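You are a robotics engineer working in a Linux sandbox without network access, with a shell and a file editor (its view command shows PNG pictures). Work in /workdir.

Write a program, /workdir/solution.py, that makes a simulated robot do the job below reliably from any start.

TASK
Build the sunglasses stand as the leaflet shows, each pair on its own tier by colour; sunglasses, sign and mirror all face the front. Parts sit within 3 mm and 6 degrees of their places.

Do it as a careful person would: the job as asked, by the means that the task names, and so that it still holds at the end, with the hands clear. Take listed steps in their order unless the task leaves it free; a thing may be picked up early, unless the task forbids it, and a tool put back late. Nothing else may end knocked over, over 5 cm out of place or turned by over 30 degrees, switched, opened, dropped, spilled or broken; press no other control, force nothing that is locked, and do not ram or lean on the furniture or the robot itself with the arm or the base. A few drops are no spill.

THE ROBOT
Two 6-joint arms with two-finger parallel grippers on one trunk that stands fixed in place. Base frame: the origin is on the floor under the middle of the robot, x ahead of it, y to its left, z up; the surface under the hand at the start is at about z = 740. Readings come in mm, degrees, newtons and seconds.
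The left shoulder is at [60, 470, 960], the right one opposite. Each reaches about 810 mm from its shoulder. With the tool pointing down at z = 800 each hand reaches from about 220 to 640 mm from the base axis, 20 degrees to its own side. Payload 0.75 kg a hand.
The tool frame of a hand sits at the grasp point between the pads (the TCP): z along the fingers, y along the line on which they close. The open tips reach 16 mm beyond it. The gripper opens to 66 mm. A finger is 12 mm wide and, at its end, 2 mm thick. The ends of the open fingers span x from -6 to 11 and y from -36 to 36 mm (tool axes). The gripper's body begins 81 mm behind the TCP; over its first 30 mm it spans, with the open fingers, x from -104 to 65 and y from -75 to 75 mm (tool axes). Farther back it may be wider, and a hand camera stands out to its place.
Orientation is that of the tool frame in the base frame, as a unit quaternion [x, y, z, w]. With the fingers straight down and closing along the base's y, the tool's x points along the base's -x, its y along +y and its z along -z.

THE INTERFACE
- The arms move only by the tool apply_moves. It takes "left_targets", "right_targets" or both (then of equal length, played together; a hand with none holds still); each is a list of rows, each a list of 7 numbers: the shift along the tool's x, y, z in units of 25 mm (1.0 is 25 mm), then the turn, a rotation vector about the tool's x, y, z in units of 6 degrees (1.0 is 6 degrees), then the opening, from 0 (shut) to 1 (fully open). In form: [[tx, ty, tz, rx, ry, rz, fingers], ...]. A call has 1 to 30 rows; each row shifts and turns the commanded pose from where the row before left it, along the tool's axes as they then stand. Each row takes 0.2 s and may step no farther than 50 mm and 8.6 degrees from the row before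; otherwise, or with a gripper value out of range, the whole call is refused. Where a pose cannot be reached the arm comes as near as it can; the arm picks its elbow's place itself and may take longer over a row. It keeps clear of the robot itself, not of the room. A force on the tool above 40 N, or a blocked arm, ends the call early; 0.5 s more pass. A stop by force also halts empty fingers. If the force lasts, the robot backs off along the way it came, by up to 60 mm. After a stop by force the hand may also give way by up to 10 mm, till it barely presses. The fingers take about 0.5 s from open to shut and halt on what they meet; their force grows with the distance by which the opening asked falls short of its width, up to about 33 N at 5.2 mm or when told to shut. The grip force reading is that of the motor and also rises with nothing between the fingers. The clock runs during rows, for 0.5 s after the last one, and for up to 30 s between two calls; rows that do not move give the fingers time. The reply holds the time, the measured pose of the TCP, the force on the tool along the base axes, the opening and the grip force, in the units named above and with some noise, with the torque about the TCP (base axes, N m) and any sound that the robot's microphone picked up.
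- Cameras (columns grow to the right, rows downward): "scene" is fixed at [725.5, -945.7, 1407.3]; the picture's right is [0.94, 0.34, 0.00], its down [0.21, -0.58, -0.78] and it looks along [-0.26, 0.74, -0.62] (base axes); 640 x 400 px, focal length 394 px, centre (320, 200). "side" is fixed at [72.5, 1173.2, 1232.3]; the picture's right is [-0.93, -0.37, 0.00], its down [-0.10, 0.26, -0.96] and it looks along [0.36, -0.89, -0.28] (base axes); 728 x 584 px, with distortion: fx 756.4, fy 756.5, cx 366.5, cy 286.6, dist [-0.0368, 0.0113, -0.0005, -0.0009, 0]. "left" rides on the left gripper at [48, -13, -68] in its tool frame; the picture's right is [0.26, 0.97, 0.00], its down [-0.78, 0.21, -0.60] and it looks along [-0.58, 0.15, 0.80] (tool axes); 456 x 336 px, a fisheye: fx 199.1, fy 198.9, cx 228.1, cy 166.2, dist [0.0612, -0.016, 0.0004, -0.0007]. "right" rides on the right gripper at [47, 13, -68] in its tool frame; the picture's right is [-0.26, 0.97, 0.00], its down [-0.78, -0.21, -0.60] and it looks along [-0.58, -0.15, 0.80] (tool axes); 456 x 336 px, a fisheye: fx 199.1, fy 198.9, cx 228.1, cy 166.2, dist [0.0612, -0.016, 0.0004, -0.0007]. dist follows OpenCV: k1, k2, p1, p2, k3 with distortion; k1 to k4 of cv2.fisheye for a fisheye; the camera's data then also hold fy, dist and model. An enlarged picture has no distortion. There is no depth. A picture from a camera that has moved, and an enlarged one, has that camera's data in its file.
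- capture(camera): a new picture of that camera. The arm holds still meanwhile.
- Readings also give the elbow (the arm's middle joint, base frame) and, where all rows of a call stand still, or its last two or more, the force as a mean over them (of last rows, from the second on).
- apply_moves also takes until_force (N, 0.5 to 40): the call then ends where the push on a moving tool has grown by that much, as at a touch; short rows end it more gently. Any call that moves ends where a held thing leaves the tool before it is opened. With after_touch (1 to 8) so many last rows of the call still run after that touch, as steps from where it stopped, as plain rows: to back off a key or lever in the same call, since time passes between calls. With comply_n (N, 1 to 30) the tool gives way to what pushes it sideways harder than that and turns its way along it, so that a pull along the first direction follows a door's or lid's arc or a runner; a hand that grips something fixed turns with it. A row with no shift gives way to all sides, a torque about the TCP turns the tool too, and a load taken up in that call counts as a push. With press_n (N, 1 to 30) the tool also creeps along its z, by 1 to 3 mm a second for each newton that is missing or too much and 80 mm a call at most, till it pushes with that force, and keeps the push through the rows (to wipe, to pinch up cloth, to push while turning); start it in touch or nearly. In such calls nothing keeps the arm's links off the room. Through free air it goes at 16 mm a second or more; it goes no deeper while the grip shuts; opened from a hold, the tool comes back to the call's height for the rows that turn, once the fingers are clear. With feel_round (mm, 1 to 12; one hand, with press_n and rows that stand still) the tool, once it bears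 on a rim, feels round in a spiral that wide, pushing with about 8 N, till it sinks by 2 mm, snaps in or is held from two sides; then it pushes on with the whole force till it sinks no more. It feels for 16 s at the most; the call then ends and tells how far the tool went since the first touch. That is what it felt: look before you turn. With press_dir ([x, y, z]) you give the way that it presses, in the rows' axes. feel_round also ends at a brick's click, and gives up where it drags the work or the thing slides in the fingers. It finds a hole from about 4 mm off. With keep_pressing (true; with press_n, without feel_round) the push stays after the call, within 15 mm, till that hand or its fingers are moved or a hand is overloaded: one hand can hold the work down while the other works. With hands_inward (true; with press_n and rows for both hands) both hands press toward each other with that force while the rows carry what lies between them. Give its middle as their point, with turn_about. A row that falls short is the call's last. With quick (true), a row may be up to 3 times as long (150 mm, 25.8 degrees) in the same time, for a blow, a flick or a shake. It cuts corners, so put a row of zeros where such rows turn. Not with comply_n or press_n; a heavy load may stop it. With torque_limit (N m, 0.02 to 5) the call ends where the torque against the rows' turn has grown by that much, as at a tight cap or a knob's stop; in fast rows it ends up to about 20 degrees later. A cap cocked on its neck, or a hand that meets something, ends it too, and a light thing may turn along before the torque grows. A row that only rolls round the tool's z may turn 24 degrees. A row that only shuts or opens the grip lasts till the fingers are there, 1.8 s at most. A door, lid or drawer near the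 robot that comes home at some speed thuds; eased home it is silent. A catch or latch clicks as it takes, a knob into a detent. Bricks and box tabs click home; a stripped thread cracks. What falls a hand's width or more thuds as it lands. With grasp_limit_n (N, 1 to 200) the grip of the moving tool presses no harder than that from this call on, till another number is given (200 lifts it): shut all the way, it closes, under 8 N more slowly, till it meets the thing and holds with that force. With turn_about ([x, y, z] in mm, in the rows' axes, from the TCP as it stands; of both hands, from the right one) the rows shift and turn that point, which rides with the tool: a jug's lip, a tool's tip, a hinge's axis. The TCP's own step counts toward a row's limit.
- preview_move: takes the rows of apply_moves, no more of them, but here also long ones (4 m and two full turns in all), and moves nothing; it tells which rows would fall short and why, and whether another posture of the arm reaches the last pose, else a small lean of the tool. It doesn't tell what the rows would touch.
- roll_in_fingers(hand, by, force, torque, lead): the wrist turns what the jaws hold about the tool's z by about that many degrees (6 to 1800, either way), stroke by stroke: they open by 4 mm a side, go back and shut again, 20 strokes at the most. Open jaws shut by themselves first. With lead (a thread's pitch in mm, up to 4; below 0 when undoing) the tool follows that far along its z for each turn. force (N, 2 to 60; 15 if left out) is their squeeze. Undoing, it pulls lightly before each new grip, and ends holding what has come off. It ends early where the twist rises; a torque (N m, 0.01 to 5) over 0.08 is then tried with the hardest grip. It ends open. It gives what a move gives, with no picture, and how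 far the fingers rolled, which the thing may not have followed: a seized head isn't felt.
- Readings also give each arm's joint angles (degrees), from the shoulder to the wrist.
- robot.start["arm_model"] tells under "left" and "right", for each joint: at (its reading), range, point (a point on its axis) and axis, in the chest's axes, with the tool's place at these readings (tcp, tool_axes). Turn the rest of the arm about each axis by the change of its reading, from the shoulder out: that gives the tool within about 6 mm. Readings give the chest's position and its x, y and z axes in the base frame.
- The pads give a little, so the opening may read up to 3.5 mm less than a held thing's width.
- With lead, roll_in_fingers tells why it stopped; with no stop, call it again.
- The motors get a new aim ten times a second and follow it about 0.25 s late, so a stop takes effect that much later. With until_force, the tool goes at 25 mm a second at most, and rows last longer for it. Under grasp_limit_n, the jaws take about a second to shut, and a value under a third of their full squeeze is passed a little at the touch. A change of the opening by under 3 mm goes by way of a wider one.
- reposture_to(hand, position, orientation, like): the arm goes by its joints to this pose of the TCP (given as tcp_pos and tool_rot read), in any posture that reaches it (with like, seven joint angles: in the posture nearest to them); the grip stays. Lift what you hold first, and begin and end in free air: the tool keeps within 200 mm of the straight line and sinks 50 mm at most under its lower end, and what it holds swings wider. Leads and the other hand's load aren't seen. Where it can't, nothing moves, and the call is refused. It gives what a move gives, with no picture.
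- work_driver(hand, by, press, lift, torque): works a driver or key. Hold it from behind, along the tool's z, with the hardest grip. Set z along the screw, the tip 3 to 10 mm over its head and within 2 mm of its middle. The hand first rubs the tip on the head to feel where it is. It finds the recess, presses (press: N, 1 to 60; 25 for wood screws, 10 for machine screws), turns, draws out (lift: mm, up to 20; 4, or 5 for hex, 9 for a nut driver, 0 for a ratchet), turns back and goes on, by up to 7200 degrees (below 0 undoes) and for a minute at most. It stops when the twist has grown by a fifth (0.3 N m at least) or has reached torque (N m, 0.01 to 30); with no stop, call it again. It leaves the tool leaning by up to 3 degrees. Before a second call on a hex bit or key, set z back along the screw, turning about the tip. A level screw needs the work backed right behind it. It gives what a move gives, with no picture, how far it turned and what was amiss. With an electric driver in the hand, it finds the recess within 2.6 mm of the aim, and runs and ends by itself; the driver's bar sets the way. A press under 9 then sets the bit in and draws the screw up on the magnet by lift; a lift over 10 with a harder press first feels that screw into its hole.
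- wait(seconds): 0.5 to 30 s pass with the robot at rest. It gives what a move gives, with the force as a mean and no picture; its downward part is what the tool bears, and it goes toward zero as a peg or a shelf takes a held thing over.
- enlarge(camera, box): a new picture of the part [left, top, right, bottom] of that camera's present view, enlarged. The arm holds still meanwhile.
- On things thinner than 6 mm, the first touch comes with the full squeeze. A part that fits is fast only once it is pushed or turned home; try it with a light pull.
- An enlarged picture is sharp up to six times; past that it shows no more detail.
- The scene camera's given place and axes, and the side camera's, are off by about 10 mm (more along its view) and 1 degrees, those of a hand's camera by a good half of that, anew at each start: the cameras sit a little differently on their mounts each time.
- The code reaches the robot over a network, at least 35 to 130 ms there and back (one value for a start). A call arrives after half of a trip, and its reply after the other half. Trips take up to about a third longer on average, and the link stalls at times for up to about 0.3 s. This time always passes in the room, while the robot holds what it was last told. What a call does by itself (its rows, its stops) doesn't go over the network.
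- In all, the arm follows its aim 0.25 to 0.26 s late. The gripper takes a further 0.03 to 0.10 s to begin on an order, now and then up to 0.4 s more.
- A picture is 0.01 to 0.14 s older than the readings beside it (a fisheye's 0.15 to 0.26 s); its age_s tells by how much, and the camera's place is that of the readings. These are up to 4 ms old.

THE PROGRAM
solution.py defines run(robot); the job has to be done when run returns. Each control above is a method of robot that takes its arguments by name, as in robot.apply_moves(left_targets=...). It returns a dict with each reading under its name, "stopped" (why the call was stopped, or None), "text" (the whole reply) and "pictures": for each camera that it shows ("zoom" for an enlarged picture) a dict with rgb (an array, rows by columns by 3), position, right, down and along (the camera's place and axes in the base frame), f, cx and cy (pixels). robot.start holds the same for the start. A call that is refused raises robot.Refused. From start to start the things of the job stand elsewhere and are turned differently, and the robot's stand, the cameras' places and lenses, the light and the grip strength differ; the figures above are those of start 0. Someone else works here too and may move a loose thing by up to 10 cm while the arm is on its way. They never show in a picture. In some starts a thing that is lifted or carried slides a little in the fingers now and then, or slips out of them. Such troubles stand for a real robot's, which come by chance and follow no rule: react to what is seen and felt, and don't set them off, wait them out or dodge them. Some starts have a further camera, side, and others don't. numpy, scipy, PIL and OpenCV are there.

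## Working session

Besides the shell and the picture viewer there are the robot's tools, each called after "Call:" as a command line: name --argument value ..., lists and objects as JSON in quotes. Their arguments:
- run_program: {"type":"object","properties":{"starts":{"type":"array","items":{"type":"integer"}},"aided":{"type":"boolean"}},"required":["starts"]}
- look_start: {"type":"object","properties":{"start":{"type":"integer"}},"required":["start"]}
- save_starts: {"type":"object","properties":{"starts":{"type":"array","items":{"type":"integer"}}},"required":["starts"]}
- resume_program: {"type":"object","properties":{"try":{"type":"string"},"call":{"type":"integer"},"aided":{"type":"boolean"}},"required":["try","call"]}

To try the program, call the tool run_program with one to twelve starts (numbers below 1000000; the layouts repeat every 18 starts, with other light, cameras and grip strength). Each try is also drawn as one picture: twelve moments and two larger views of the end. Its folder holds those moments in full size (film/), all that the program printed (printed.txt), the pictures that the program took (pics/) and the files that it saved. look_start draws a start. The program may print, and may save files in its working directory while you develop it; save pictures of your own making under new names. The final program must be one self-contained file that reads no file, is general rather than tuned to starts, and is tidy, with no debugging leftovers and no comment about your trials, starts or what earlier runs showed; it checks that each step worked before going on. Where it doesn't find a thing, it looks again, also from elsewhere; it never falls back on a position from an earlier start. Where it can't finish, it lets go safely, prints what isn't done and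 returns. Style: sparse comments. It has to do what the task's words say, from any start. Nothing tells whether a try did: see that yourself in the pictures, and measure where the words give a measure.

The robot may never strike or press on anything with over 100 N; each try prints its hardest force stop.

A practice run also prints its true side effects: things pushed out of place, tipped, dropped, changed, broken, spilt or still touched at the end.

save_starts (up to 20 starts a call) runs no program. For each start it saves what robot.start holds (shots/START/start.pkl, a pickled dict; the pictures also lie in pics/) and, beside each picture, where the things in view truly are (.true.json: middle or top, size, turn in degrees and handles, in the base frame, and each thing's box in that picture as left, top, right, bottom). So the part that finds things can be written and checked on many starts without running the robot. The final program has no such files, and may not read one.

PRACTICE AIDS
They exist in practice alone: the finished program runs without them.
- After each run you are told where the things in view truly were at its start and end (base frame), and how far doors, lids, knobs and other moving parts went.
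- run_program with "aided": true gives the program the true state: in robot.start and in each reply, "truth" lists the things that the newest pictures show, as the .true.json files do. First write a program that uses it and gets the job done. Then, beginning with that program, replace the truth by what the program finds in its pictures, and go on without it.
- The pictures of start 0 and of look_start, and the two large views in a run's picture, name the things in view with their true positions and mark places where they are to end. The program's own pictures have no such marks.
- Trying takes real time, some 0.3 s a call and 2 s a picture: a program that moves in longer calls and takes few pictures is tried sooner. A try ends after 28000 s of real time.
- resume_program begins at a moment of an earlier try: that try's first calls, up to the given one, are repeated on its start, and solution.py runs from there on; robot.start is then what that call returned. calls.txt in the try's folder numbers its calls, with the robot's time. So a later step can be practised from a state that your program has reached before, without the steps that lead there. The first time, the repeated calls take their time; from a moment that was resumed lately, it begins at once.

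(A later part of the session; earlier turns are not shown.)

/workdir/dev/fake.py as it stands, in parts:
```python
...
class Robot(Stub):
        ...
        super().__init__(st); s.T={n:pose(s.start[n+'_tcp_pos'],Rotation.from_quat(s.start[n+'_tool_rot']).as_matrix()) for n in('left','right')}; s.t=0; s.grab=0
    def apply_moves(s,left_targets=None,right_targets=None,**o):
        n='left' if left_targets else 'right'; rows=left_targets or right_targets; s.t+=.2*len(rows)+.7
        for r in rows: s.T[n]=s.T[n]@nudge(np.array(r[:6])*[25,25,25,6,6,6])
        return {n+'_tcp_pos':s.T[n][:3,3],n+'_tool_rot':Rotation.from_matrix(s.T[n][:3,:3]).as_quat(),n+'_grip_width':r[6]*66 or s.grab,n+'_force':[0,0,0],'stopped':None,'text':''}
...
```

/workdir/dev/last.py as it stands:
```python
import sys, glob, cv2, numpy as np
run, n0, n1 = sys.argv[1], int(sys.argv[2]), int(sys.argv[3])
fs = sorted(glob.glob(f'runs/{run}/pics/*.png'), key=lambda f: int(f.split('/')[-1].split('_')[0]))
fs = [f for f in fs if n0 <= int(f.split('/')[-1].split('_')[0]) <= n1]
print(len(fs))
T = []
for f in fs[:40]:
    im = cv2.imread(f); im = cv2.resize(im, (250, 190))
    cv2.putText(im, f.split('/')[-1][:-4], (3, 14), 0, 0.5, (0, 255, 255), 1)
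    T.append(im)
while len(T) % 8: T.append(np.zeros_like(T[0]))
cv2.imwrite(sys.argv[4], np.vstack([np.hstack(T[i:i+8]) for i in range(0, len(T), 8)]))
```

View /workdir/v/a.jpg

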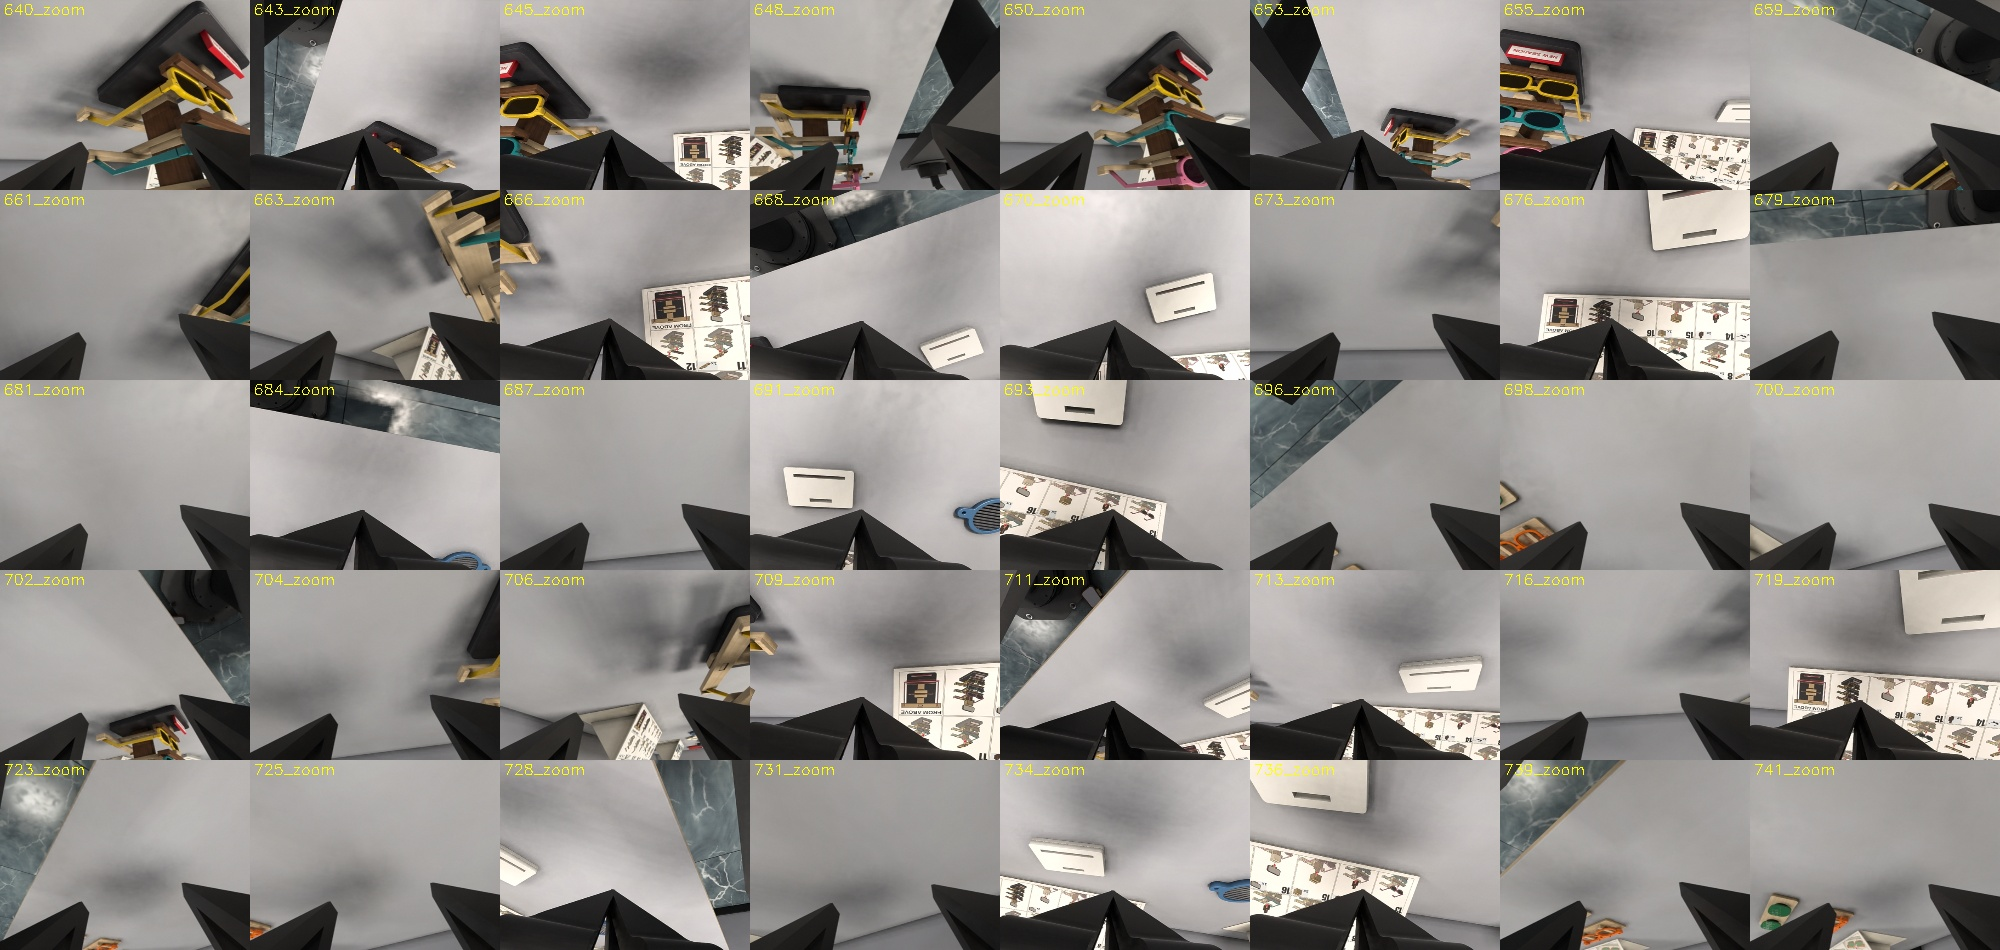

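View /workdir/v/e.jpg

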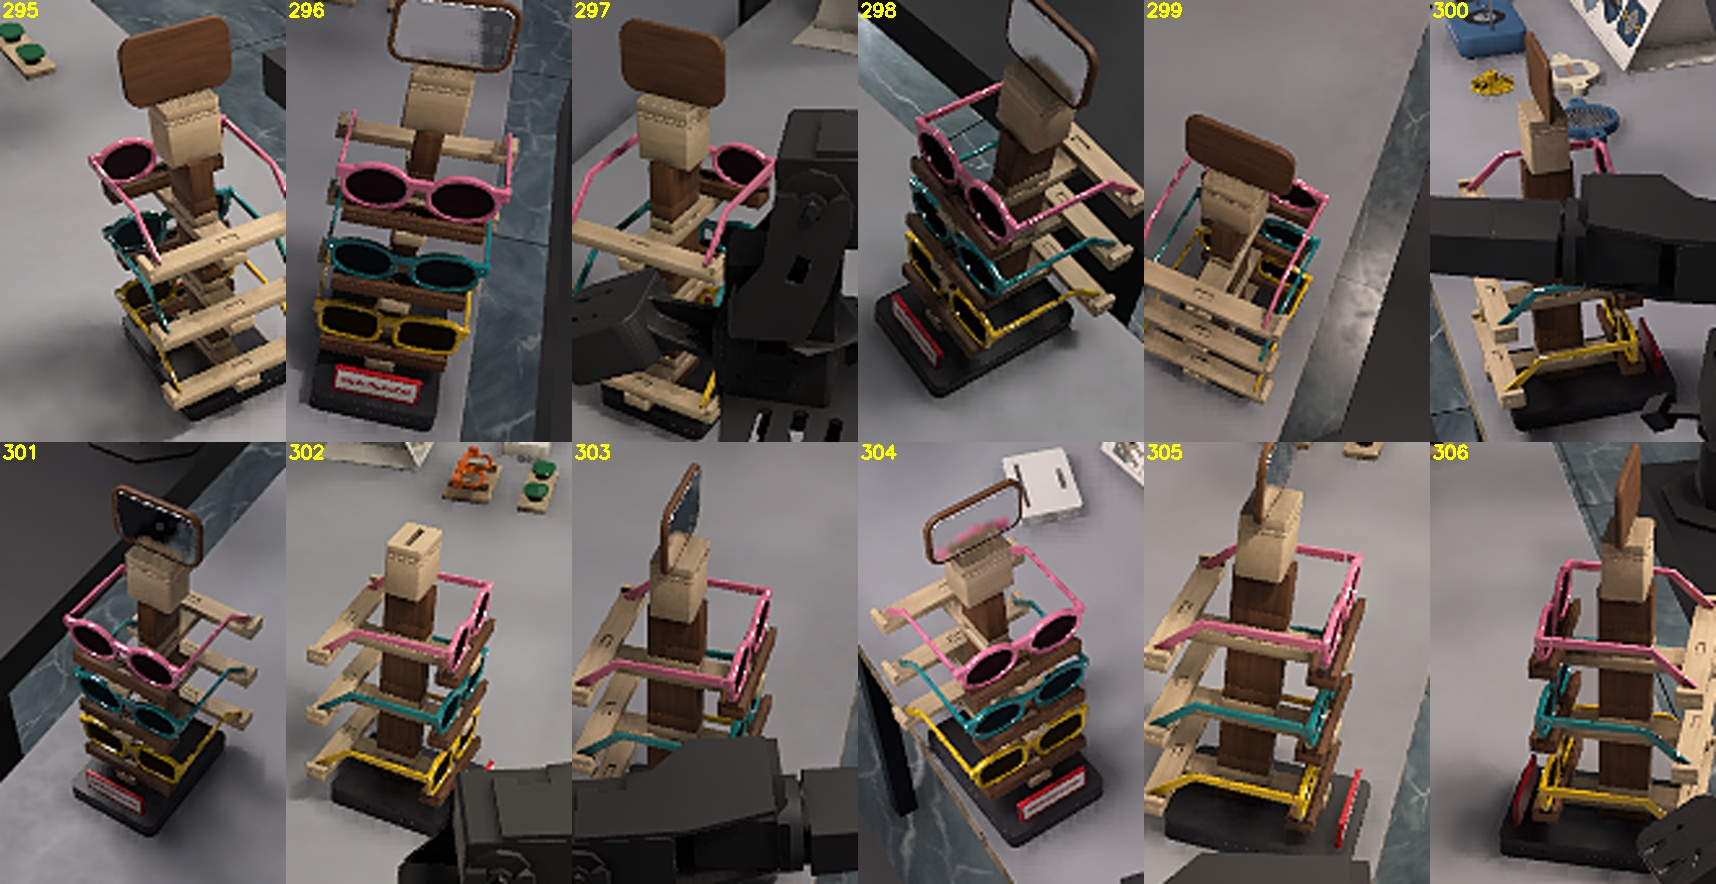

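```bash
cd /workdir && python dev/last.py 049_start302 590 645 v/a.jpg; sed -n 560,610p runs/049_start302/calls.txt | tr '\n' ';' | sed 's/apply_moves/m/g'; cat runs/049_start302/pics/63[0-9]_zoom.json | head -c 1200; cat src/i_hands.py
```

```text
17
560 904.0 s enlarge;561 904.5 s enlarge;562 906.5 s m;563 908.1 s m;564 914.2 s m;565 915.3 s m;566 916.1 s reposture_to;567 922.6 s m;568 926.9 s m;569 927.0 s enlarge;570 929.4 s m;571 929.5 s enlarge;572 931.7 s m;573 931.8 s enlarge;574 934.7 s m;575 934.8 s enlarge;576 937.6 s m;577 937.7 s enlarge;578 942.0 s m;579 945.8 s m;580 946.0 s enlarge;581 947.9 s m;582 948.0 s enlarge;583 951.8 s m;584 955.6 s m;585 955.8 s enlarge;586 958.5 s m;587 958.6 s enlarge;588 962.4 s m;589 966.3 s m;590 966.4 s enlarge;591 969.0 s m;592 969.1 s enlarge;593 972.7 s m;594 977.4 s m;595 977.5 s enlarge;596 981.6 s m;597 981.7 s enlarge;598 985.4 s m;599 990.0 s m;600 990.2 s enlarge;601 995.5 s m;602 995.6 s enlarge;603 999.6 s m;604 1002.5 s m;605 1002.6 s enlarge;606 1004.8 s m;607 1004.9 s enlarge;608 1007.6 s m;609 1007.8 s enlarge;610 1011.7 s m;{"position": [290.4, 102.5, 1082.3], "right": [0.6533, 0.7547, 0.0599], "down": [0.6725, -0.6148, 0.412], "along": [0.3478, -0.2289, -0.9092], "f": 353.5, "cx": 218.2, "cy": 371.1, "age_s": 0.23}{"position": [393.0, 154.1, 1068.5], "right": [0.4523, 0.8919, -0.0003], "down": [0.6927, -0.351, 0.6301], "along": [0.5618, -0.2852, -0.7766], "f": 353.5, "cx": 225.3, "cy": 375.7, "age_s": 0.226}{"position": [272.1, -230.4, 1000.6], "right": [-0.927, 0.3665, 0.0801], "down": [0.2649, 0.488, 0.8316], "along": [0.2657, 0.7922, -0.5494], "f": 346.8, "cx": 246.3, "cy": 359.6, "age_s": 0.175}from h_cell import *  #D

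# ---------------------------------------------------------------- picking and placing

GRIPS = {kind: Grips(kind) for kind in PINCHES}
HOVER = 55
IN_GRIP = np.array([0.7, 0.15, 0.7, 0.3, 1.5, 0.3])


def slip(before, after):
    """How far a held part has gone between the fingertips, and how far it has turned."""
    return norm(twist(pose(-PINCH) @ after @ inv(before) @ pose(PINCH)).reshape(2, 3), axis=1)


class Hands(Cell):
    """Picks parts up, slides them, sets them down and passes them from hand to hand."""

    def costs(self, kind, T, obstacles, rise=HOVER, only=True, away=raised):
        """What each grip of each arm costs on a part that lies at T."""
        grips, margin = GRIPS[kind], -3 * (self.setbacks > 3)
        costs = np.full((2, len(grips.costs)), np.inf)
        for arm, row, some in zip(self.arms, costs, np.broadcast_to(only, costs.shape)):
            row[some] = access(arm, T @ grips.poses[some], grips.openings[some], obstacles, rise, margin, away)
        return costs + grips.costs

    def watch(self, arm, part, *others, around=None):
        points = np.r_[app(part.where(), part.shape.corners), frame(arm, app(part.where(), part.shape.centre), 35)]
        if around is not None:
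            points = np.r_[points, app(around, lattice((-45, 45), (-45, 45), (-25, 10)))]
        return self.look(arm, points, part, *others)

    def find_in_hand(self, arm):
        """Looks for the held part where it may have slid down or turned between the fingers; tells whether it shows."""
        part, down, options = arm.held, -arm.tool()[2, :3] * [1, 0, 1], []
        pic, held = arm.zoom(frame(arm, app(arm.tool(), PINCH), 70)), part.T
        for far, turn in lattice((0, 12, 24, 36), (0, -20, 20, -40, 40)):
            self.put(part, pose(PINCH + far * down, spin(1, turn)) @ pose(-PINCH) @ held, 2 * SLID, arm)
            fit = self.fit(arm, pic, part)
            if fit.good and fit.score > 0.45 and fit.weakest > 0.22 and fit.strain < 3:
                options.append(((fit.score - 0.3) * np.sqrt(fit.extent), part.T, fit))
        _, T, fit = max(options, key=lambda option: option[0], default=(0, held, None))
        self.put(part, T, 2 * SLID, arm)
        if fit:
            self.absorb(arm, part, fit)
        dbg.log("INHAND", part.kind, slip(held, part.T), sorted(round(o[0], 1) for o in options)[::-1][:6], arm.width)  #D
        dbg.looked(self, arm, pic, {part: self.fit(arm, pic, part)})  #D
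        return bool(fit)

    def check_held(self, arm, *others, around=None):
        part, before = arm.held, arm.held.T
        self.blur([part], IN_GRIP)
        seen = self.watch(arm, part, *others, around=around)
        part.unseen = part not in seen and not (arm.width > 1 and (part.built or self.find_in_hand(arm)))
        if part.unseen:
            raise Trouble("the %s does not show in the hand" % part.kind)
        if slip(before, part.T).max() > 12:
            raise Trouble("the %s has slid in the fingers" % part.kind)
        return seen

    def close_on(self, part, arm, g, skew=0):
        """Takes the open hand the last way to a grip and shuts it; a skewed hand turns the part square to the pads."""
        grips = GRIPS[part.kind]
        grip, width, opening = grips.squared[g], grips.widths[g], arm.opening
        point = app(grip, PINCH)
        for _ in range(4):
            self.reach(arm, part.T @ about(point, skew, grips.pivot) @ grip, 0.3)
            miss = app(inv(part.T) @ arm.tool(), PINCH) - point
            dbg.log("  at grip", miss)  #D
            if norm(miss[:2]) < 2 and abs(miss[2]) < 1.2:
                break
        arm.jaws(0)
        dbg.log("  width", arm.width, width)  #D
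        if not -4.5 < arm.width - width < 2 + 0.4 * abs(skew) or arm.width < 1:
            arm.jaws(opening)
            raise Trouble("the fingers missed the %s" % part.kind)
        shift = app(inv(arm.tool()) @ part.T, point) - PINCH
        left = np.sign(skew) * np.clip(3 * (arm.width - width + 0.8), 0, abs(skew))
        doubt = np.array([2, 0.3, 2, 0.6, 2, 0.6]) + abs(skew) * np.array([0.05, 0.02, 0.03, 0.1, 0.05, 0.1])
        self.put(part, pose(shift * [1, 0, 1]) @ inv(about(point, left, grips.pivot) @ grip), doubt, arm)
        arm.held, arm.grip, arm.wide, part.unseen = part, g, opening, False

    def approach(self, part, arm, T):
        """Takes the hand to a pose over a part and makes sure that the part is there."""
        self.travel(arm, arm.joints(T))
        self.blur([part], on_table(1, 1))
        if part not in self.watch(arm, part):
            if not part.built:
                self.forget(part)
            raise Trouble("the %s is not where it was" % part.kind)

    def grasp(self, part, arm, g, skew=0, away=raised):
        """Takes the open hand to a part by sight and grips it."""
        grips = GRIPS[part.kind]
        dbg.log("GRASP", part.kind, arm.name, g, part.T[:3, 3], "tilt", np.degrees(np.arcsin((part.T @ grips.poses[g])[2, 0])).round(), "skew", grips.skews[g], "at", app(grips.poses[g], PINCH))  #D
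        grip = about(app(grips.poses[g], PINCH), skew) @ grips.poses[g]
        arm.opening = grips.openings[g] + 0.5 * abs(skew)
        self.approach(part, arm, away(part.T @ grip, HOVER))
        cost = access(arm, (part.T @ grip)[None], np.array([arm.opening]), self.obstacles(part), HOVER, -4, away)
        if np.isinf(cost[0]):
            raise Trouble("the %s has moved" % part.kind)
        self.reach(arm, away(part.T @ grip, 25))
        self.reach(arm, away(part.T @ grip, 5 + 0.4 * abs(grips.skews[g])))
        if part not in self.watch(arm, part) and part not in self.parts:
            raise Trouble("the %s has gone" % part.kind)
        self.close_on(part, arm, g, skew + grips.skews[g])

    def draw_out(self, arm):
        """Takes the part just gripped sideways from under whatever it would catch on when lifted."""
        part, tool = arm.held, arm.tool()
        points, obstacles = app(part.where(), part.shape.edges[::3, :3]), self.obstacles(self.the("holder"))

        def gap(*shifts):
            return obstacles.distance(points + np.array(shifts)[:, None], table=False).min()

        def cost(shift):
            rising = gap(*(shift + np.outer(range(10, 91, 8), Z)))
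            return norm(shift) + 12 * max(min(beside - 1, 5) - min(rising, gap(shift / 2 + 3 * Z)), 0)
        beside = gap(3 * Z)
        shifts = np.array([far * spin(2, way)[:, 0] for far, way in lattice((0, 15, 30, 45), range(0, 360, 30))])[11:]
        q, ease = reachable(arm, pose(shifts + 3 * Z) @ tool)
        free = (ease > -2) & (obstacles.clearance(arm, q, spheres(arm.width, arm), False) > 4)
        caught = part.kind not in SLOTS and cost(shifts[0]) > 15
        if caught and free.any() and norm(shift := min(shifts[free], key=cost)):
            dbg.log("DRAW", part.kind, shift, cost(shifts[0]), cost(shift))  #D
            self.lift(arm, 3, 0.3)
            self.reach(arm, pose(shift + 3 * Z) @ tool, 0.3)

    def pick(self, part, arm, g):
        self.grasp(part, arm, g)
        self.drawn.add(part.kind)
        if part.kind in SLOTS:
            self.jostle(2)
        self.draw_out(arm)
        self.lift(arm, HOVER - 10)
        self.check_held(arm)
        dbg.log("  held", twist(pose(-PINCH) @ part.T @ GRIPS[part.kind].squared[g] @ pose(PINCH)))  #D

    def carry(self, arm, goal, pace=0.2, push=None):
        """Takes the held part to a pose; tells by how much the readings miss it."""
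        self.reach(arm, goal @ inv(arm.held.T), pace, push)
        miss = twist(inv(goal) @ arm.held.where())
        dbg.log("  carry", " " if push is None else "T", miss, arm.force)  #D
        return miss

    def release(self, arm):
        part, T = arm.held, arm.held.where()
        arm.jaws(arm.wide)
        arm.held = None
        self.put(part, T, np.array([2, 2, 2, 1, 1, 1.5]))
        return part

    def drag(self, part, arm, g, goal, skew=0):
        """Slides a part over the table in the grip, without lifting it."""
        self.grasp(part, arm, g, skew)
        ahead = np.zeros(3)
        try:
            for _ in range(4):
                self.carry(arm, pose(ahead) @ goal, 0.15, 0)
                miss = (goal - part.where())[:3, 3] * [1, 1, 0]
                ahead += 0.8 * miss
                if norm(miss) < 4 or norm(ahead) > 40:
                    break
        finally:
            arm.relax()
            self.release(arm)
            height = TABLE + HOLDER_TOP * (part.kind in SLOTS)
            self.put(part, flat(*part.T[:2, 3], height, heading(part.T[:3, 0])), on_table(4, 4))
            if part.kind in SLOTS:
                self.place_holder(part)
                self.jostle(1)
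        self.lift(arm, HOVER)
        self.watch(arm, part)

    def pull(self, part, arm, hook, shift):
        """Dips the shut fingertips into a part's mortise and draws it over the table."""
        dbg.log("PULL", part.kind, arm.name, part.T[:3, 3], shift, (part.T @ hook)[:3, 2].round(2).tolist())  #D
        arm.opening = 0
        self.approach(part, arm, raised(part.T @ hook, HOVER))
        self.reach(arm, raised(part.T @ hook, 12))
        self.watch(arm, part)
        start = part.T
        for height in (3, 1):
            self.reach(arm, raised(start @ hook, height), 0.3)
        for way in (0, shift):
            self.reach(arm, pose(way - 7 * Z) @ start @ hook, 0.15, 0)
            dbg.log("  pull", twist(inv(start) @ arm.tool() @ inv(hook)), arm.force)  #D
        went = (arm.tool() - start @ hook)[:3, 3] * [1, 1, 0]
        self.put(part, pose(went) @ start, on_table(6, 8))
        self.lift(arm, HOVER)
        self.approach(part, arm, arm.tool())
        dbg.log("  pulled", (part.T - start)[:3, 3], twist(inv(start) @ part.T)[5])  #D
        if norm((part.T - start)[:3, 3]) < 20:
            raise Trouble("the %s has not come nearer" % part.kind)

    def hold_again(self, arm, part, T):
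        if part not in self.parts:
            self.parts.append(part)
            self.lost.pop()
        self.put(part, T, IN_GRIP, arm)
        arm.held = part

    def set_down(self, arm, goal):
        self.travel(arm, arm.joints(raised(goal, 35) @ inv(arm.held.T)))
        self.check_held(arm)
        self.carry(arm, raised(goal, 6))
        self.carry(arm, goal, push=0)
        hold, width = arm.held.T, arm.width
        part = self.release(arm)
        self.put(part, flat(*part.T[:2, 3], TABLE, heading(part.T[:3, 0])), on_table(3, 2))
        self.lift(arm, HOVER)
        if part not in self.watch(arm, part) and (part in self.parts or self.missing(part.kind)):
            arm.jaws(0)
            if abs(arm.width - width) < min(2, width - 1):
                self.hold_again(arm, part, hold)
                raise Trouble("the %s has come along on a finger" % part.kind)
            arm.jaws(arm.wide)

    def meeting(self, giver, costs):
        """A pose in the air for the held part and a grip on it for the other hand, given what each grip costs."""
        part, taker, obstacles = giver.held, self.other(giver), self.obstacles()
        grips, own = GRIPS[part.kind], np.vstack([spheres(w, giver) for w in np.linspace(giver.width, giver.wide, 3)])
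        own = Obstacles([], (app(inv(part.T), own[:, :3]), own[:, 3]), ROOM[:0])
        hands, shut = (np.array([spheres(w, taker) for w in widths]) for widths in (grips.openings, grips.widths))
        gaps = np.min([own.distance(app(behind(grips.poses, back), balls[..., :3]), balls[..., 3])
                       for back, balls in ((0, shut), (0, hands), (20, hands), (45, hands))], 0)
        costs = np.where((gaps > 9) & (grips.skews == 0), costs + 3 * np.maximum(22 - gaps, 0), np.inf)
        T = pose(RNG.uniform((300, -200, 850), (540, 200, 1150), (5000, 3)), Rotation.random(5000, RNG).as_matrix())

        def effort(arm, tools):
            q, ease = reachable(arm, behind(tools, np.array([[0], [45]])))
            ease = np.where(abs(q[0] - q[1]).max(1) < 30, ease.min(0), -1)
            return q, np.where(ease > 3, 1.5 * np.maximum(20 - ease, 0) + 15 * (1 + tools[:, 2, 2]), np.inf)

        q, cost = effort(giver, T @ inv(part.T))
        rows = np.flatnonzero(np.isfinite(cost))
        rows = rows[obstacles.clearance(giver, q[:, rows], self.hand(giver)).min(0) > 35]
        best = (np.inf,)
        for g in np.argsort(costs)[:60]:
            if costs[g] < best[0]:
                other_q, total = effort(taker, T[rows] @ grips.poses[g])
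                total += cost[rows] + costs[g]
                for i in np.argsort(total)[:6]:
                    arms = Obstacles([], limb(giver, q[0, rows[i]], spheres(giver.wide, giver)[-len(BODY):]))
                    if (total[i] < best[0] and obstacles.clearance(taker, other_q[:, i], hands[g]).min() > 35
                            and arms.clearance(taker, other_q[:, i], hands[g][-len(BODY):]).min() > 25):
                        best = total[i], q[0, rows[i]], g
        if np.isinf(best[0]):
            raise Trouble("no way to pass the %s to the other hand" % part.kind)
        dbg.log("PASS", part.kind, giver.name, round(best[0]), "gap", gaps[best[2]].round(), giver.tool(best[1])[:3, 3], "at", app(grips.poses[best[2]], PINCH))  #D
        return best[1:]

    def hand_over(self, giver, costs):
        part, taker = giver.held, self.other(giver)
        q, g = self.meeting(giver, costs)
        self.travel(giver, q)
        self.check_held(giver)
        hold, grip, taker.opening = part.T, GRIPS[part.kind].poses[g], GRIPS[part.kind].openings[g]
        self.put(part, part.where(), np.array([5, 5, 5, 2, 2, 2]))
        giver.held = None
        try:
            self.travel(taker, taker.joints(behind(part.T @ grip, 45)), False)
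            for distance in (22, 4):
                if part not in self.watch(taker, part):
                    raise Trouble("the %s does not show in the other hand" % part.kind)
                self.reach(taker, behind(part.T @ grip, distance), 0.3)
            self.close_on(part, taker, g)
        except Trouble:
            self.hold_again(giver, part, hold)
            self.reach(taker, behind(taker.tool(), 25))
            raise
        giver.jaws(giver.wide)
        self.reach(giver, behind(giver.tool(), 45), 0.3)
        self.travel(giver, giver.home, False)
        self.check_held(taker)
```

View /workdir/v/a.jpg

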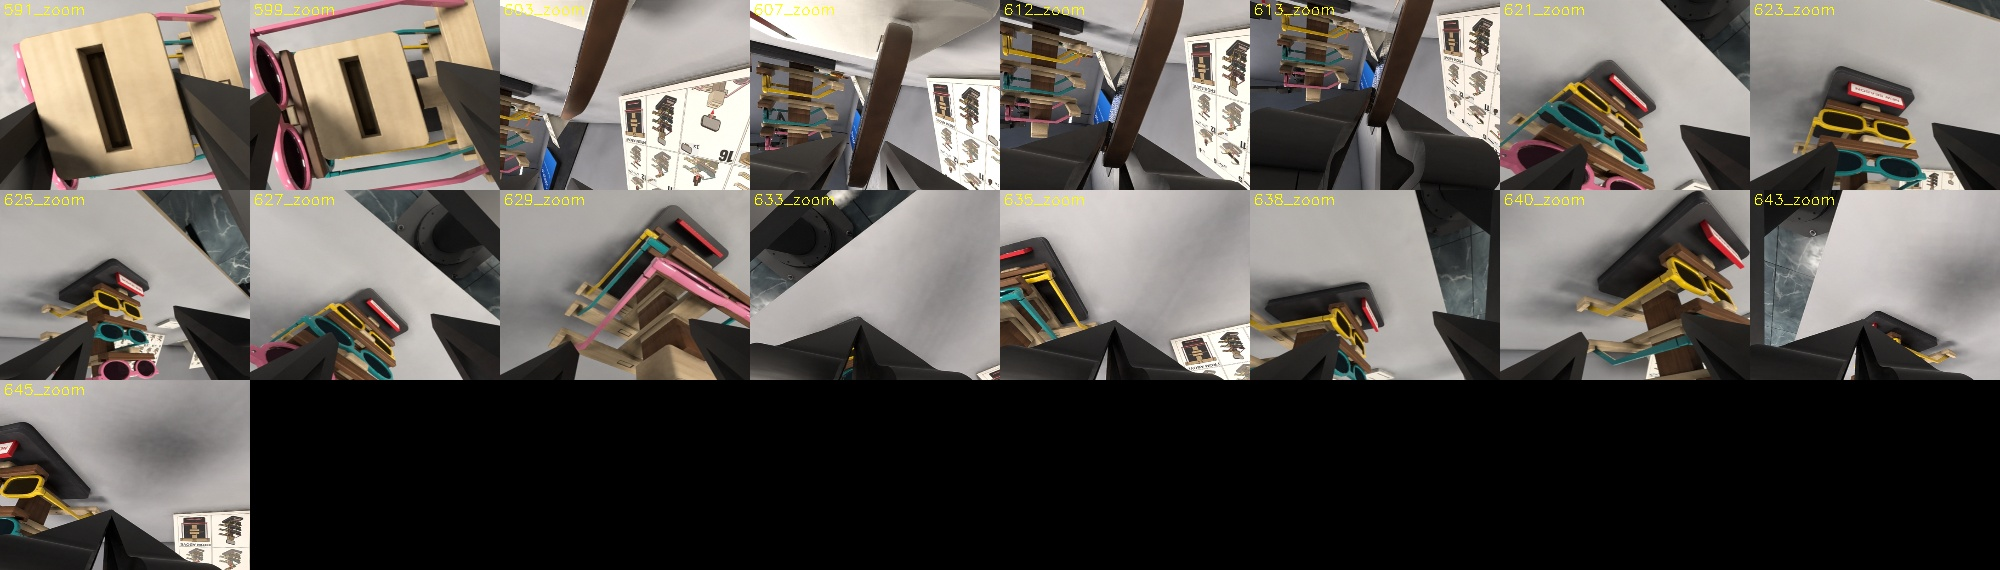

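```bash
cd /workdir && cat src/h_cell.py
```

```text
from g_plan import *  #D
import dbg  #D

# ---------------------------------------------------------------- looking and moving

RESTS = {kind: SHAPES[kind].rests() for kind in PINCHES if kind != "plinth"}
MOVABLE = set(RESTS) - set(SLOTS)
SLID = np.array([2.1, 0.35, 2.1, 1, 3.5, 0.9])


def in_workspace(xy):
    return (abs(xy - [540, -60]) < [340, 720]).all(1)


def turns(kind):
    return np.array([np.eye(4), HALF_TURN][:2 if SHAPES[kind].period == 180 else 1])


def nearest_rest(kind, T):
    """The way of lying on the table that is nearest to the pose T, and the cosine of the angle between them."""
    rests = [rest @ turn for rest in (np.eye(4), *RESTS[kind]) for turn in turns(kind)]
    return max(((rest, rest[2, :3] @ T[2, :3]) for rest in rests), key=lambda pair: pair[1])


def frame(arm, target, half):
    """The corners of a square round the target that faces the arm's camera."""
    return target + half * lattice((-1, 1), (-1, 1), (0,)) @ arm.camera()[:3, :3].T


class Cell(World):
    """The two arms at the table: they look, find things and move without touching them."""

    def __init__(self, robot):
        super().__init__([Arm(robot, "right"), Arm(robot, "left")])
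        self.lost, self.drawn, self.unsure, self.bounds, self.setbacks = [], set(), [], None, 0
        for arm in self.arms:
            arm.home = arm.ik(pose((310, arm.side * 540, 1040), pointing(arm.side * 15, 0)))

    def obstacles(self, *but, more=(), **others):
        things = [(part.shape, part.T) for part in self.parts if not part.hand and part not in but]
        return Obstacles(things + [*more], **others)

    def hand(self, arm):
        return spheres(max(arm.opening, arm.width), arm, arm.held and (arm.held.shape, arm.held.T))

    def other(self, arm):
        return self.arms[arm is self.arms[0]]

    def travel(self, arm, goal, alone=True):
        """Takes an arm to a posture by a free way; unless both are to work together, the other makes room."""
        other = self.other(arm)
        if alone and abs(other.q - other.home).max() > 5:
            self.travel(other, other.home, False)
        if arm.adrift:
            arm.anchor()
        path = route(arm, goal, self.obstacles(balls=limb(other, other.q, self.hand(other))), self.hand(arm))
        if not path:
            raise Trouble("no free way for the %s arm" % arm.name)
        if arm.move(path):
            raise Trouble("the %s arm was stopped on its way" % arm.name)

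    def reach(self, arm, T, pace=0.5, push=None, partly=False):
        """Moves the tool to the pose T in a straight line or, with partly, as far that way as it can go."""
        here = arm.tool()
        way = twist(inv(here) @ T)
        n = 1 + int(max(norm(way[:3]) / (6 if partly else 12), norm(way[3:]) / 4))
        q, ease = reachable(arm, np.array([here @ nudge(way * (i + 1) / n) for i in range(n)]))
        q = q[np.minimum.accumulate(ease) > (-5 if partly else -9)]
        if len(q) < n and not partly:
            raise Trouble("out of the %s arm's reach" % arm.name)
        if len(q) and arm.move(q[(len(q) + 1) % 2::2] if partly else q, pace, push):
            raise Trouble("the %s arm was stopped" % arm.name)

    def lift(self, arm, height, pace=0.5):
        self.reach(arm, raised(arm.tool(), height), pace, partly=True)

    def look(self, arm, points, *first):
        """Takes a picture of these points and refines the poses of the known parts in it; tells which fitted."""
        pic = arm.zoom(points)
        self.age(arm)
        middle, fits, absent = np.mean(points, 0), {}, []
        nearest = sorted(self.parts, key=lambda p: norm(app(p.where(), p.shape.centre) - middle))
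        for part in [*first, *(p for p in nearest if p not in first and p.hand in (None, arm))]:
            cam = app(self.predict(arm, part)[0], part.shape.edges[::9, :3])
            if len(fits) < 7 and (pic.inside(pic.project(cam)) & (cam[:, 2] > 15)).mean() > 0.25 * (part not in first):
                fits[part] = fit = self.track(arm, pic, part)
                plain = fit.expected > 0.5 and np.median(cam[:, 2]) < 430 and part.kind not in FIXTURES
                if plain and not (fit.good or part.built or part.hand) and fit.score < 0.3 and fit.fill < 0.75:
                    absent.append(part)
        dbg.looked(self, arm, pic, fits)  #D
        for part in absent:
            self.forget(part)
        if any(self.missing(kind) for kind in SHAPES):
            self.discover(arm, pic)
        return [part for part, fit in fits.items() if fit.good]

    def track(self, arm, pic, part):
        """Fits a part where it should be, and also a little farther off if it is held or may have been moved."""
        fit = self.fit_hinged(arm, pic, part)
        if part.hand and fit.strain < 2 and fit.weakest > 0.28:  # it may be seen edge-on or from very close
            fit.good |= fit.n > 12 and fit.score > (0.3 if fit.n > 25 else 0.55)
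        if part.hand or (not fit.good and not part.built and fit.expected > 0.4):
            before = self.cov.copy()
            slid = SLID * (np.array([3, 1, 3, 1, 3, 1]) if fit.weakest < 0.2 else 1) if fit.good else 3 * SLID
            self.blur([part], slid if part.hand else on_table(9, 7))
            self.cov[part.span, part.span] += LEANING * (part in self.slotted())
            wider = self.fit(arm, pic, part)
            better = wider.score * wider.n > 1.02 * fit.score * fit.n + 2 and wider.strain < 3
            if wider.good and (better if fit.good else wider.score > 0.42):
                dbg.log("  wider", part.kind, fit.good and twist(inv(fit.T) @ wider.T), "%.2f %d" % (fit.score, fit.n))  #D
                fit = wider
            else:
                self.cov = before
        if fit.good:
            self.absorb(arm, part, fit)
        if part.kind in SLOTS and fit.score > 0.45 and fit.facing < -0.3 and not (part.hand or part.built):
            dbg.log("  flip", part.kind)  #D
            self.tie(part, part, HALF_TURN, on_table(0.5, 0.5))
        return fit

    def forget(self, part):
        dbg.log("  forget", part.kind, part.where()[:3, 3])  #D
        if part in self.parts:
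            self.lost.append(part.where()[:3, 3])
            self.parts.remove(part)
        if part.hand:
            part.hand.held = None

    def view(self, target, distance, slope=0, skip=0, arms=None):
        """Takes the better placed arm to where it sees the target; tells which, or None."""
        obstacles = self.obstacles()
        options = [(cost + 15 * (arm.side * target[1] < 0) + 40 * bool(arm.held), arm, q) for arm in arms or self.arms
                   for cost, q in itertools.islice(viewpoints(arm, target, distance, obstacles, self.hand(arm), slope),
                                                   skip, skip + 1)]
        if not options:
            return None
        _, arm, q = min(options, key=lambda option: option[0])
        self.travel(arm, q)
        return arm

    def scan(self, target, distance=330, slope=0, skip=0, span=0.58):
        arm = self.view(target, distance, slope, skip)
        if arm:
            self.look(arm, frame(arm, target, span * distance))

    def discover(self, arm, pic):
        """Looks for missing parts: upright at first, and lying in any way once something has been lost."""
        self.check_slots(arm, pic)
        wanted = [(kind, rest) for kind in SHAPES if self.missing(kind) and kind != "holder"
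                  for rest in [pose((0, 0, HOLDER_TOP * (kind in SLOTS))), *RESTS.get(kind, []) * bool(self.lost)]]
        found = self.search(arm, pic, wanted, in_workspace, PROPPED * bool(self.lost))
        for part in [part for part in found if part in self.slotted()][:1]:
            self.place_holder(part)
        self.unsure += [part for part in found if self.lost and part.kind in RESTS and part not in self.slotted()]
        dbg.found(self, arm, pic, found)  #D

    def check_slots(self, arm, pic):
        """A missing sign or mirror may still stand in the holder."""
        holder, doubt = self.the("holder"), on_table(6, 5)
        for kind in [kind for kind in SLOTS if holder and self.missing(kind)]:
            T = holder.T @ SLOTS[kind]
            fit = self.fit(arm, pic, Part(kind, SHAPES[kind], T, None), np.diag(doubt ** 2) + LEANING)
            if fit.good and fit.score > 0.44 and fit.weakest > 0.3 and fit.facing > 0.15:
                part = self.add(kind, T, doubt)
                self.jostle(2)
                self.absorb(arm, part, fit)

    def slotted(self):
        return [part for part in self.parts if part.kind in SLOTS and part.T[2, 2] > 0.9
                and not (part.hand or part.built)]

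    def jostle(self, doubt):
        """The holder may have shifted, and what stands in it may have come to lean."""
        self.blur([self.the("holder"), *self.slotted()], on_table(doubt, doubt))
        for part in self.slotted():
            self.cov[part.span, part.span] += LEANING

    def identify(self, part):
        """Looks from several sides which way up a part lies that may have fallen, and whether it lies flat."""
        kind, shape = part.kind, SHAPES[part.kind]
        size = shape.high - shape.low
        flipped = [part.T @ pose(shape.centre, R) @ pose(-shape.centre) for R in Rotation.create_group("O").as_matrix()
                   if abs(abs(R @ size) - size).max() < (3 if kind in STYLES else 17)
                   and (shape.period == 360 or R[:, 0].sum() > 0)]

        def height(T):
            return app(T, shape.corners)[:, 2].min() - TABLE
        poses = [lying(T, near[0]) for T in flipped if (near := nearest_rest(kind, T))[1] > 0.9]
        level = np.arange(len(poses) + len(flipped)) < len(poses)
        poses += [raised(T, max(-height(T), 0)) for T in flipped]
        doubts = [on_table(7, 5) + PROPPED * (not flat) for flat in level]
        guesses, (evidence, scores) = [Part(kind, shape, T, None) for T in poses], np.zeros((2, len(poses)))
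        for slope, skip in ((15, 0), (50, 1), (40, 4)):
            if not (arm := self.view(app(part.T, shape.centre), 130 + shape.radius, slope, skip)):
                continue
            pic = arm.zoom(app(part.T, shape.corners), 0.08)
            self.age(arm)
            self.parts.remove(part)
            for i, guess in enumerate(guesses):
                root = adjoint(inv(guess.T) @ pose(app(guess.T, shape.centre))) * doubts[i]
                fit = self.fit_hinged(arm, pic, guess, root @ root.T)
                if fit.good and height(arm.camera() @ fit.T) > -3.5:
                    guess.T, doubts[i] = arm.camera() @ fit.T, 0.4 * doubts[i]
                    evidence[i] += (fit.score - 0.2) * fit.fill * np.sqrt(fit.extent) * (1 if level[i] else 0.9)
                    scores[i] = max(scores[i], fit.score)
            self.parts.append(part)
            if evidence.any():
                best = guesses[evidence.argmax()]
                part.shape, part.folds = best.shape, best.folds
                self.put(part, best.T, doubts[evidence.argmax()] + 1)
            dbg.looked(self, arm, pic, {part: self.fit(arm, pic, part)})  #D
        dbg.log("IDENTIFY", kind, evidence, level.sum(), scores.round(2).tolist(), part.T[2])  #D
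        rest, cosine = nearest_rest(kind, part.T)
        if scores.max() < 0.42:
            self.forget(part)
        elif cosine > 0.998:
            self.put(part, lying(part.T, rest), on_table(3, 2))
        else:
            self.put(part, raised(part.T, max(-height(part.T), 0)), np.array([3, 3, 2, 2, 2, 2]))

    def the(self, kind):
        return next((part for part in self.parts if part.kind == kind), None)

    def place_holder(self, part):
        """The holder stands under the sign or the mirror, with the other of the two in its second slot."""
        holder = self.the("holder") or self.add("holder", part.T, np.ones(6))
        upright = inv(part.T) @ lying(part.T, pose(HOLDER_TOP * Z))
        self.tie(holder, part, upright @ inv(SLOTS[part.kind]), on_table(0.5, 0.5))
        for kind in set(SLOTS) - {part.kind} - self.drawn:
            self.tie(self.the(kind) or self.add(kind, part.T, np.ones(6)), holder, SLOTS[kind], on_table(0.5, 0.5))

    def calibrate(self, arm):
        """Looks at the fingers, half shut and open; against a poor background, again from elsewhere."""
        for turn, needed in ((20, 0.53), (-20, 0.5), (0, 0.45), (0, 0.35)):
            shots = []
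            for opening in (24, OPEN):
                arm.jaws(opening)
                shots.append((arm.enlarge([120, 60, 336, 276]), arm.width))
            found = self.locate_camera(arm, shots, needed)
            dbg.log("MOUNT", arm.name, [found], arm.cal[MOUNT], max(self.trials)[0], len(self.trials))  #D
            if found:
                return
            self.travel(arm, arm.home + [turn, 0, 0, 0, 0, 0])

    def survey(self):
        for arm in self.arms:
            self.calibrate(arm)
        for x, y in [(360, 330), (380, 110), (560, 110), (560, 350)]:
            self.scan(np.array([x, y, TABLE + 15]))
        for y in (240, 450, 0, -250, -500):
            if self.missing("leaflet"):
                self.scan(np.array([740, y, TABLE + 130]), 500, 65, span=0.7)
        for x, y in [(560, -110), (360, -130), (350, -350), (370, -550), (530, -520), (520, -320), (690, -520),
                     (690, -310), (690, -110)]:
            self.scan(np.array([x, y, TABLE + 15]))
        for part in [part for part in self.parts if part.score < 0.55 and part.kind in MOVABLE]:
            if part in self.parts and any(self.missing(kind) for kind in RESTS):
                self.parts.remove(part)  # it may have been taken for a part like it
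                self.scan(part.T[:3, 3], 290)
        self.find_missing()
        self.mark_bounds()

    def mark_bounds(self):
        """The table's edge and other people's things may lie just beyond the stretch that the kit is laid out on."""
        corners = np.vstack([app(part.T, part.shape.corners)[:, :2] for part in self.parts if part.kind in PINCHES])
        self.bounds = corners.min(0) - [5, 150], corners.max(0) + [50, 110]

    def within(self, points):
        """How far inside these bounds each row of points lies."""
        return np.minimum(points[..., :2] - self.bounds[0], self.bounds[1] - points[..., :2]).min((-2, -1))

    def find_missing(self):
        """Looks for what is missing, first near where it was lost, then all over and from other sides."""
        spots = lattice((330, 490, 650), range(450, -601, -175), (TABLE + 15,))
        near = np.r_[self.lost[-1][:2] if self.lost else (400, 500), TABLE + 15]
        spots = sorted(spots, key=lambda spot: norm(spot - near))
        ways = ((330, 0, 0), (300, 40, 1), (420, 50, 2))
        looks = [(spot, *way) for some in ([near], spots[:4], spots[4:]) for way in ways for spot in some]
        for look in looks:
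            while self.unsure:
                if (part := self.unsure.pop()) in self.parts and not (part.hand or part.built):
                    self.identify(part)
            if not any(self.missing(kind) for kind in SHAPES):
                return
            self.scan(*look)
```

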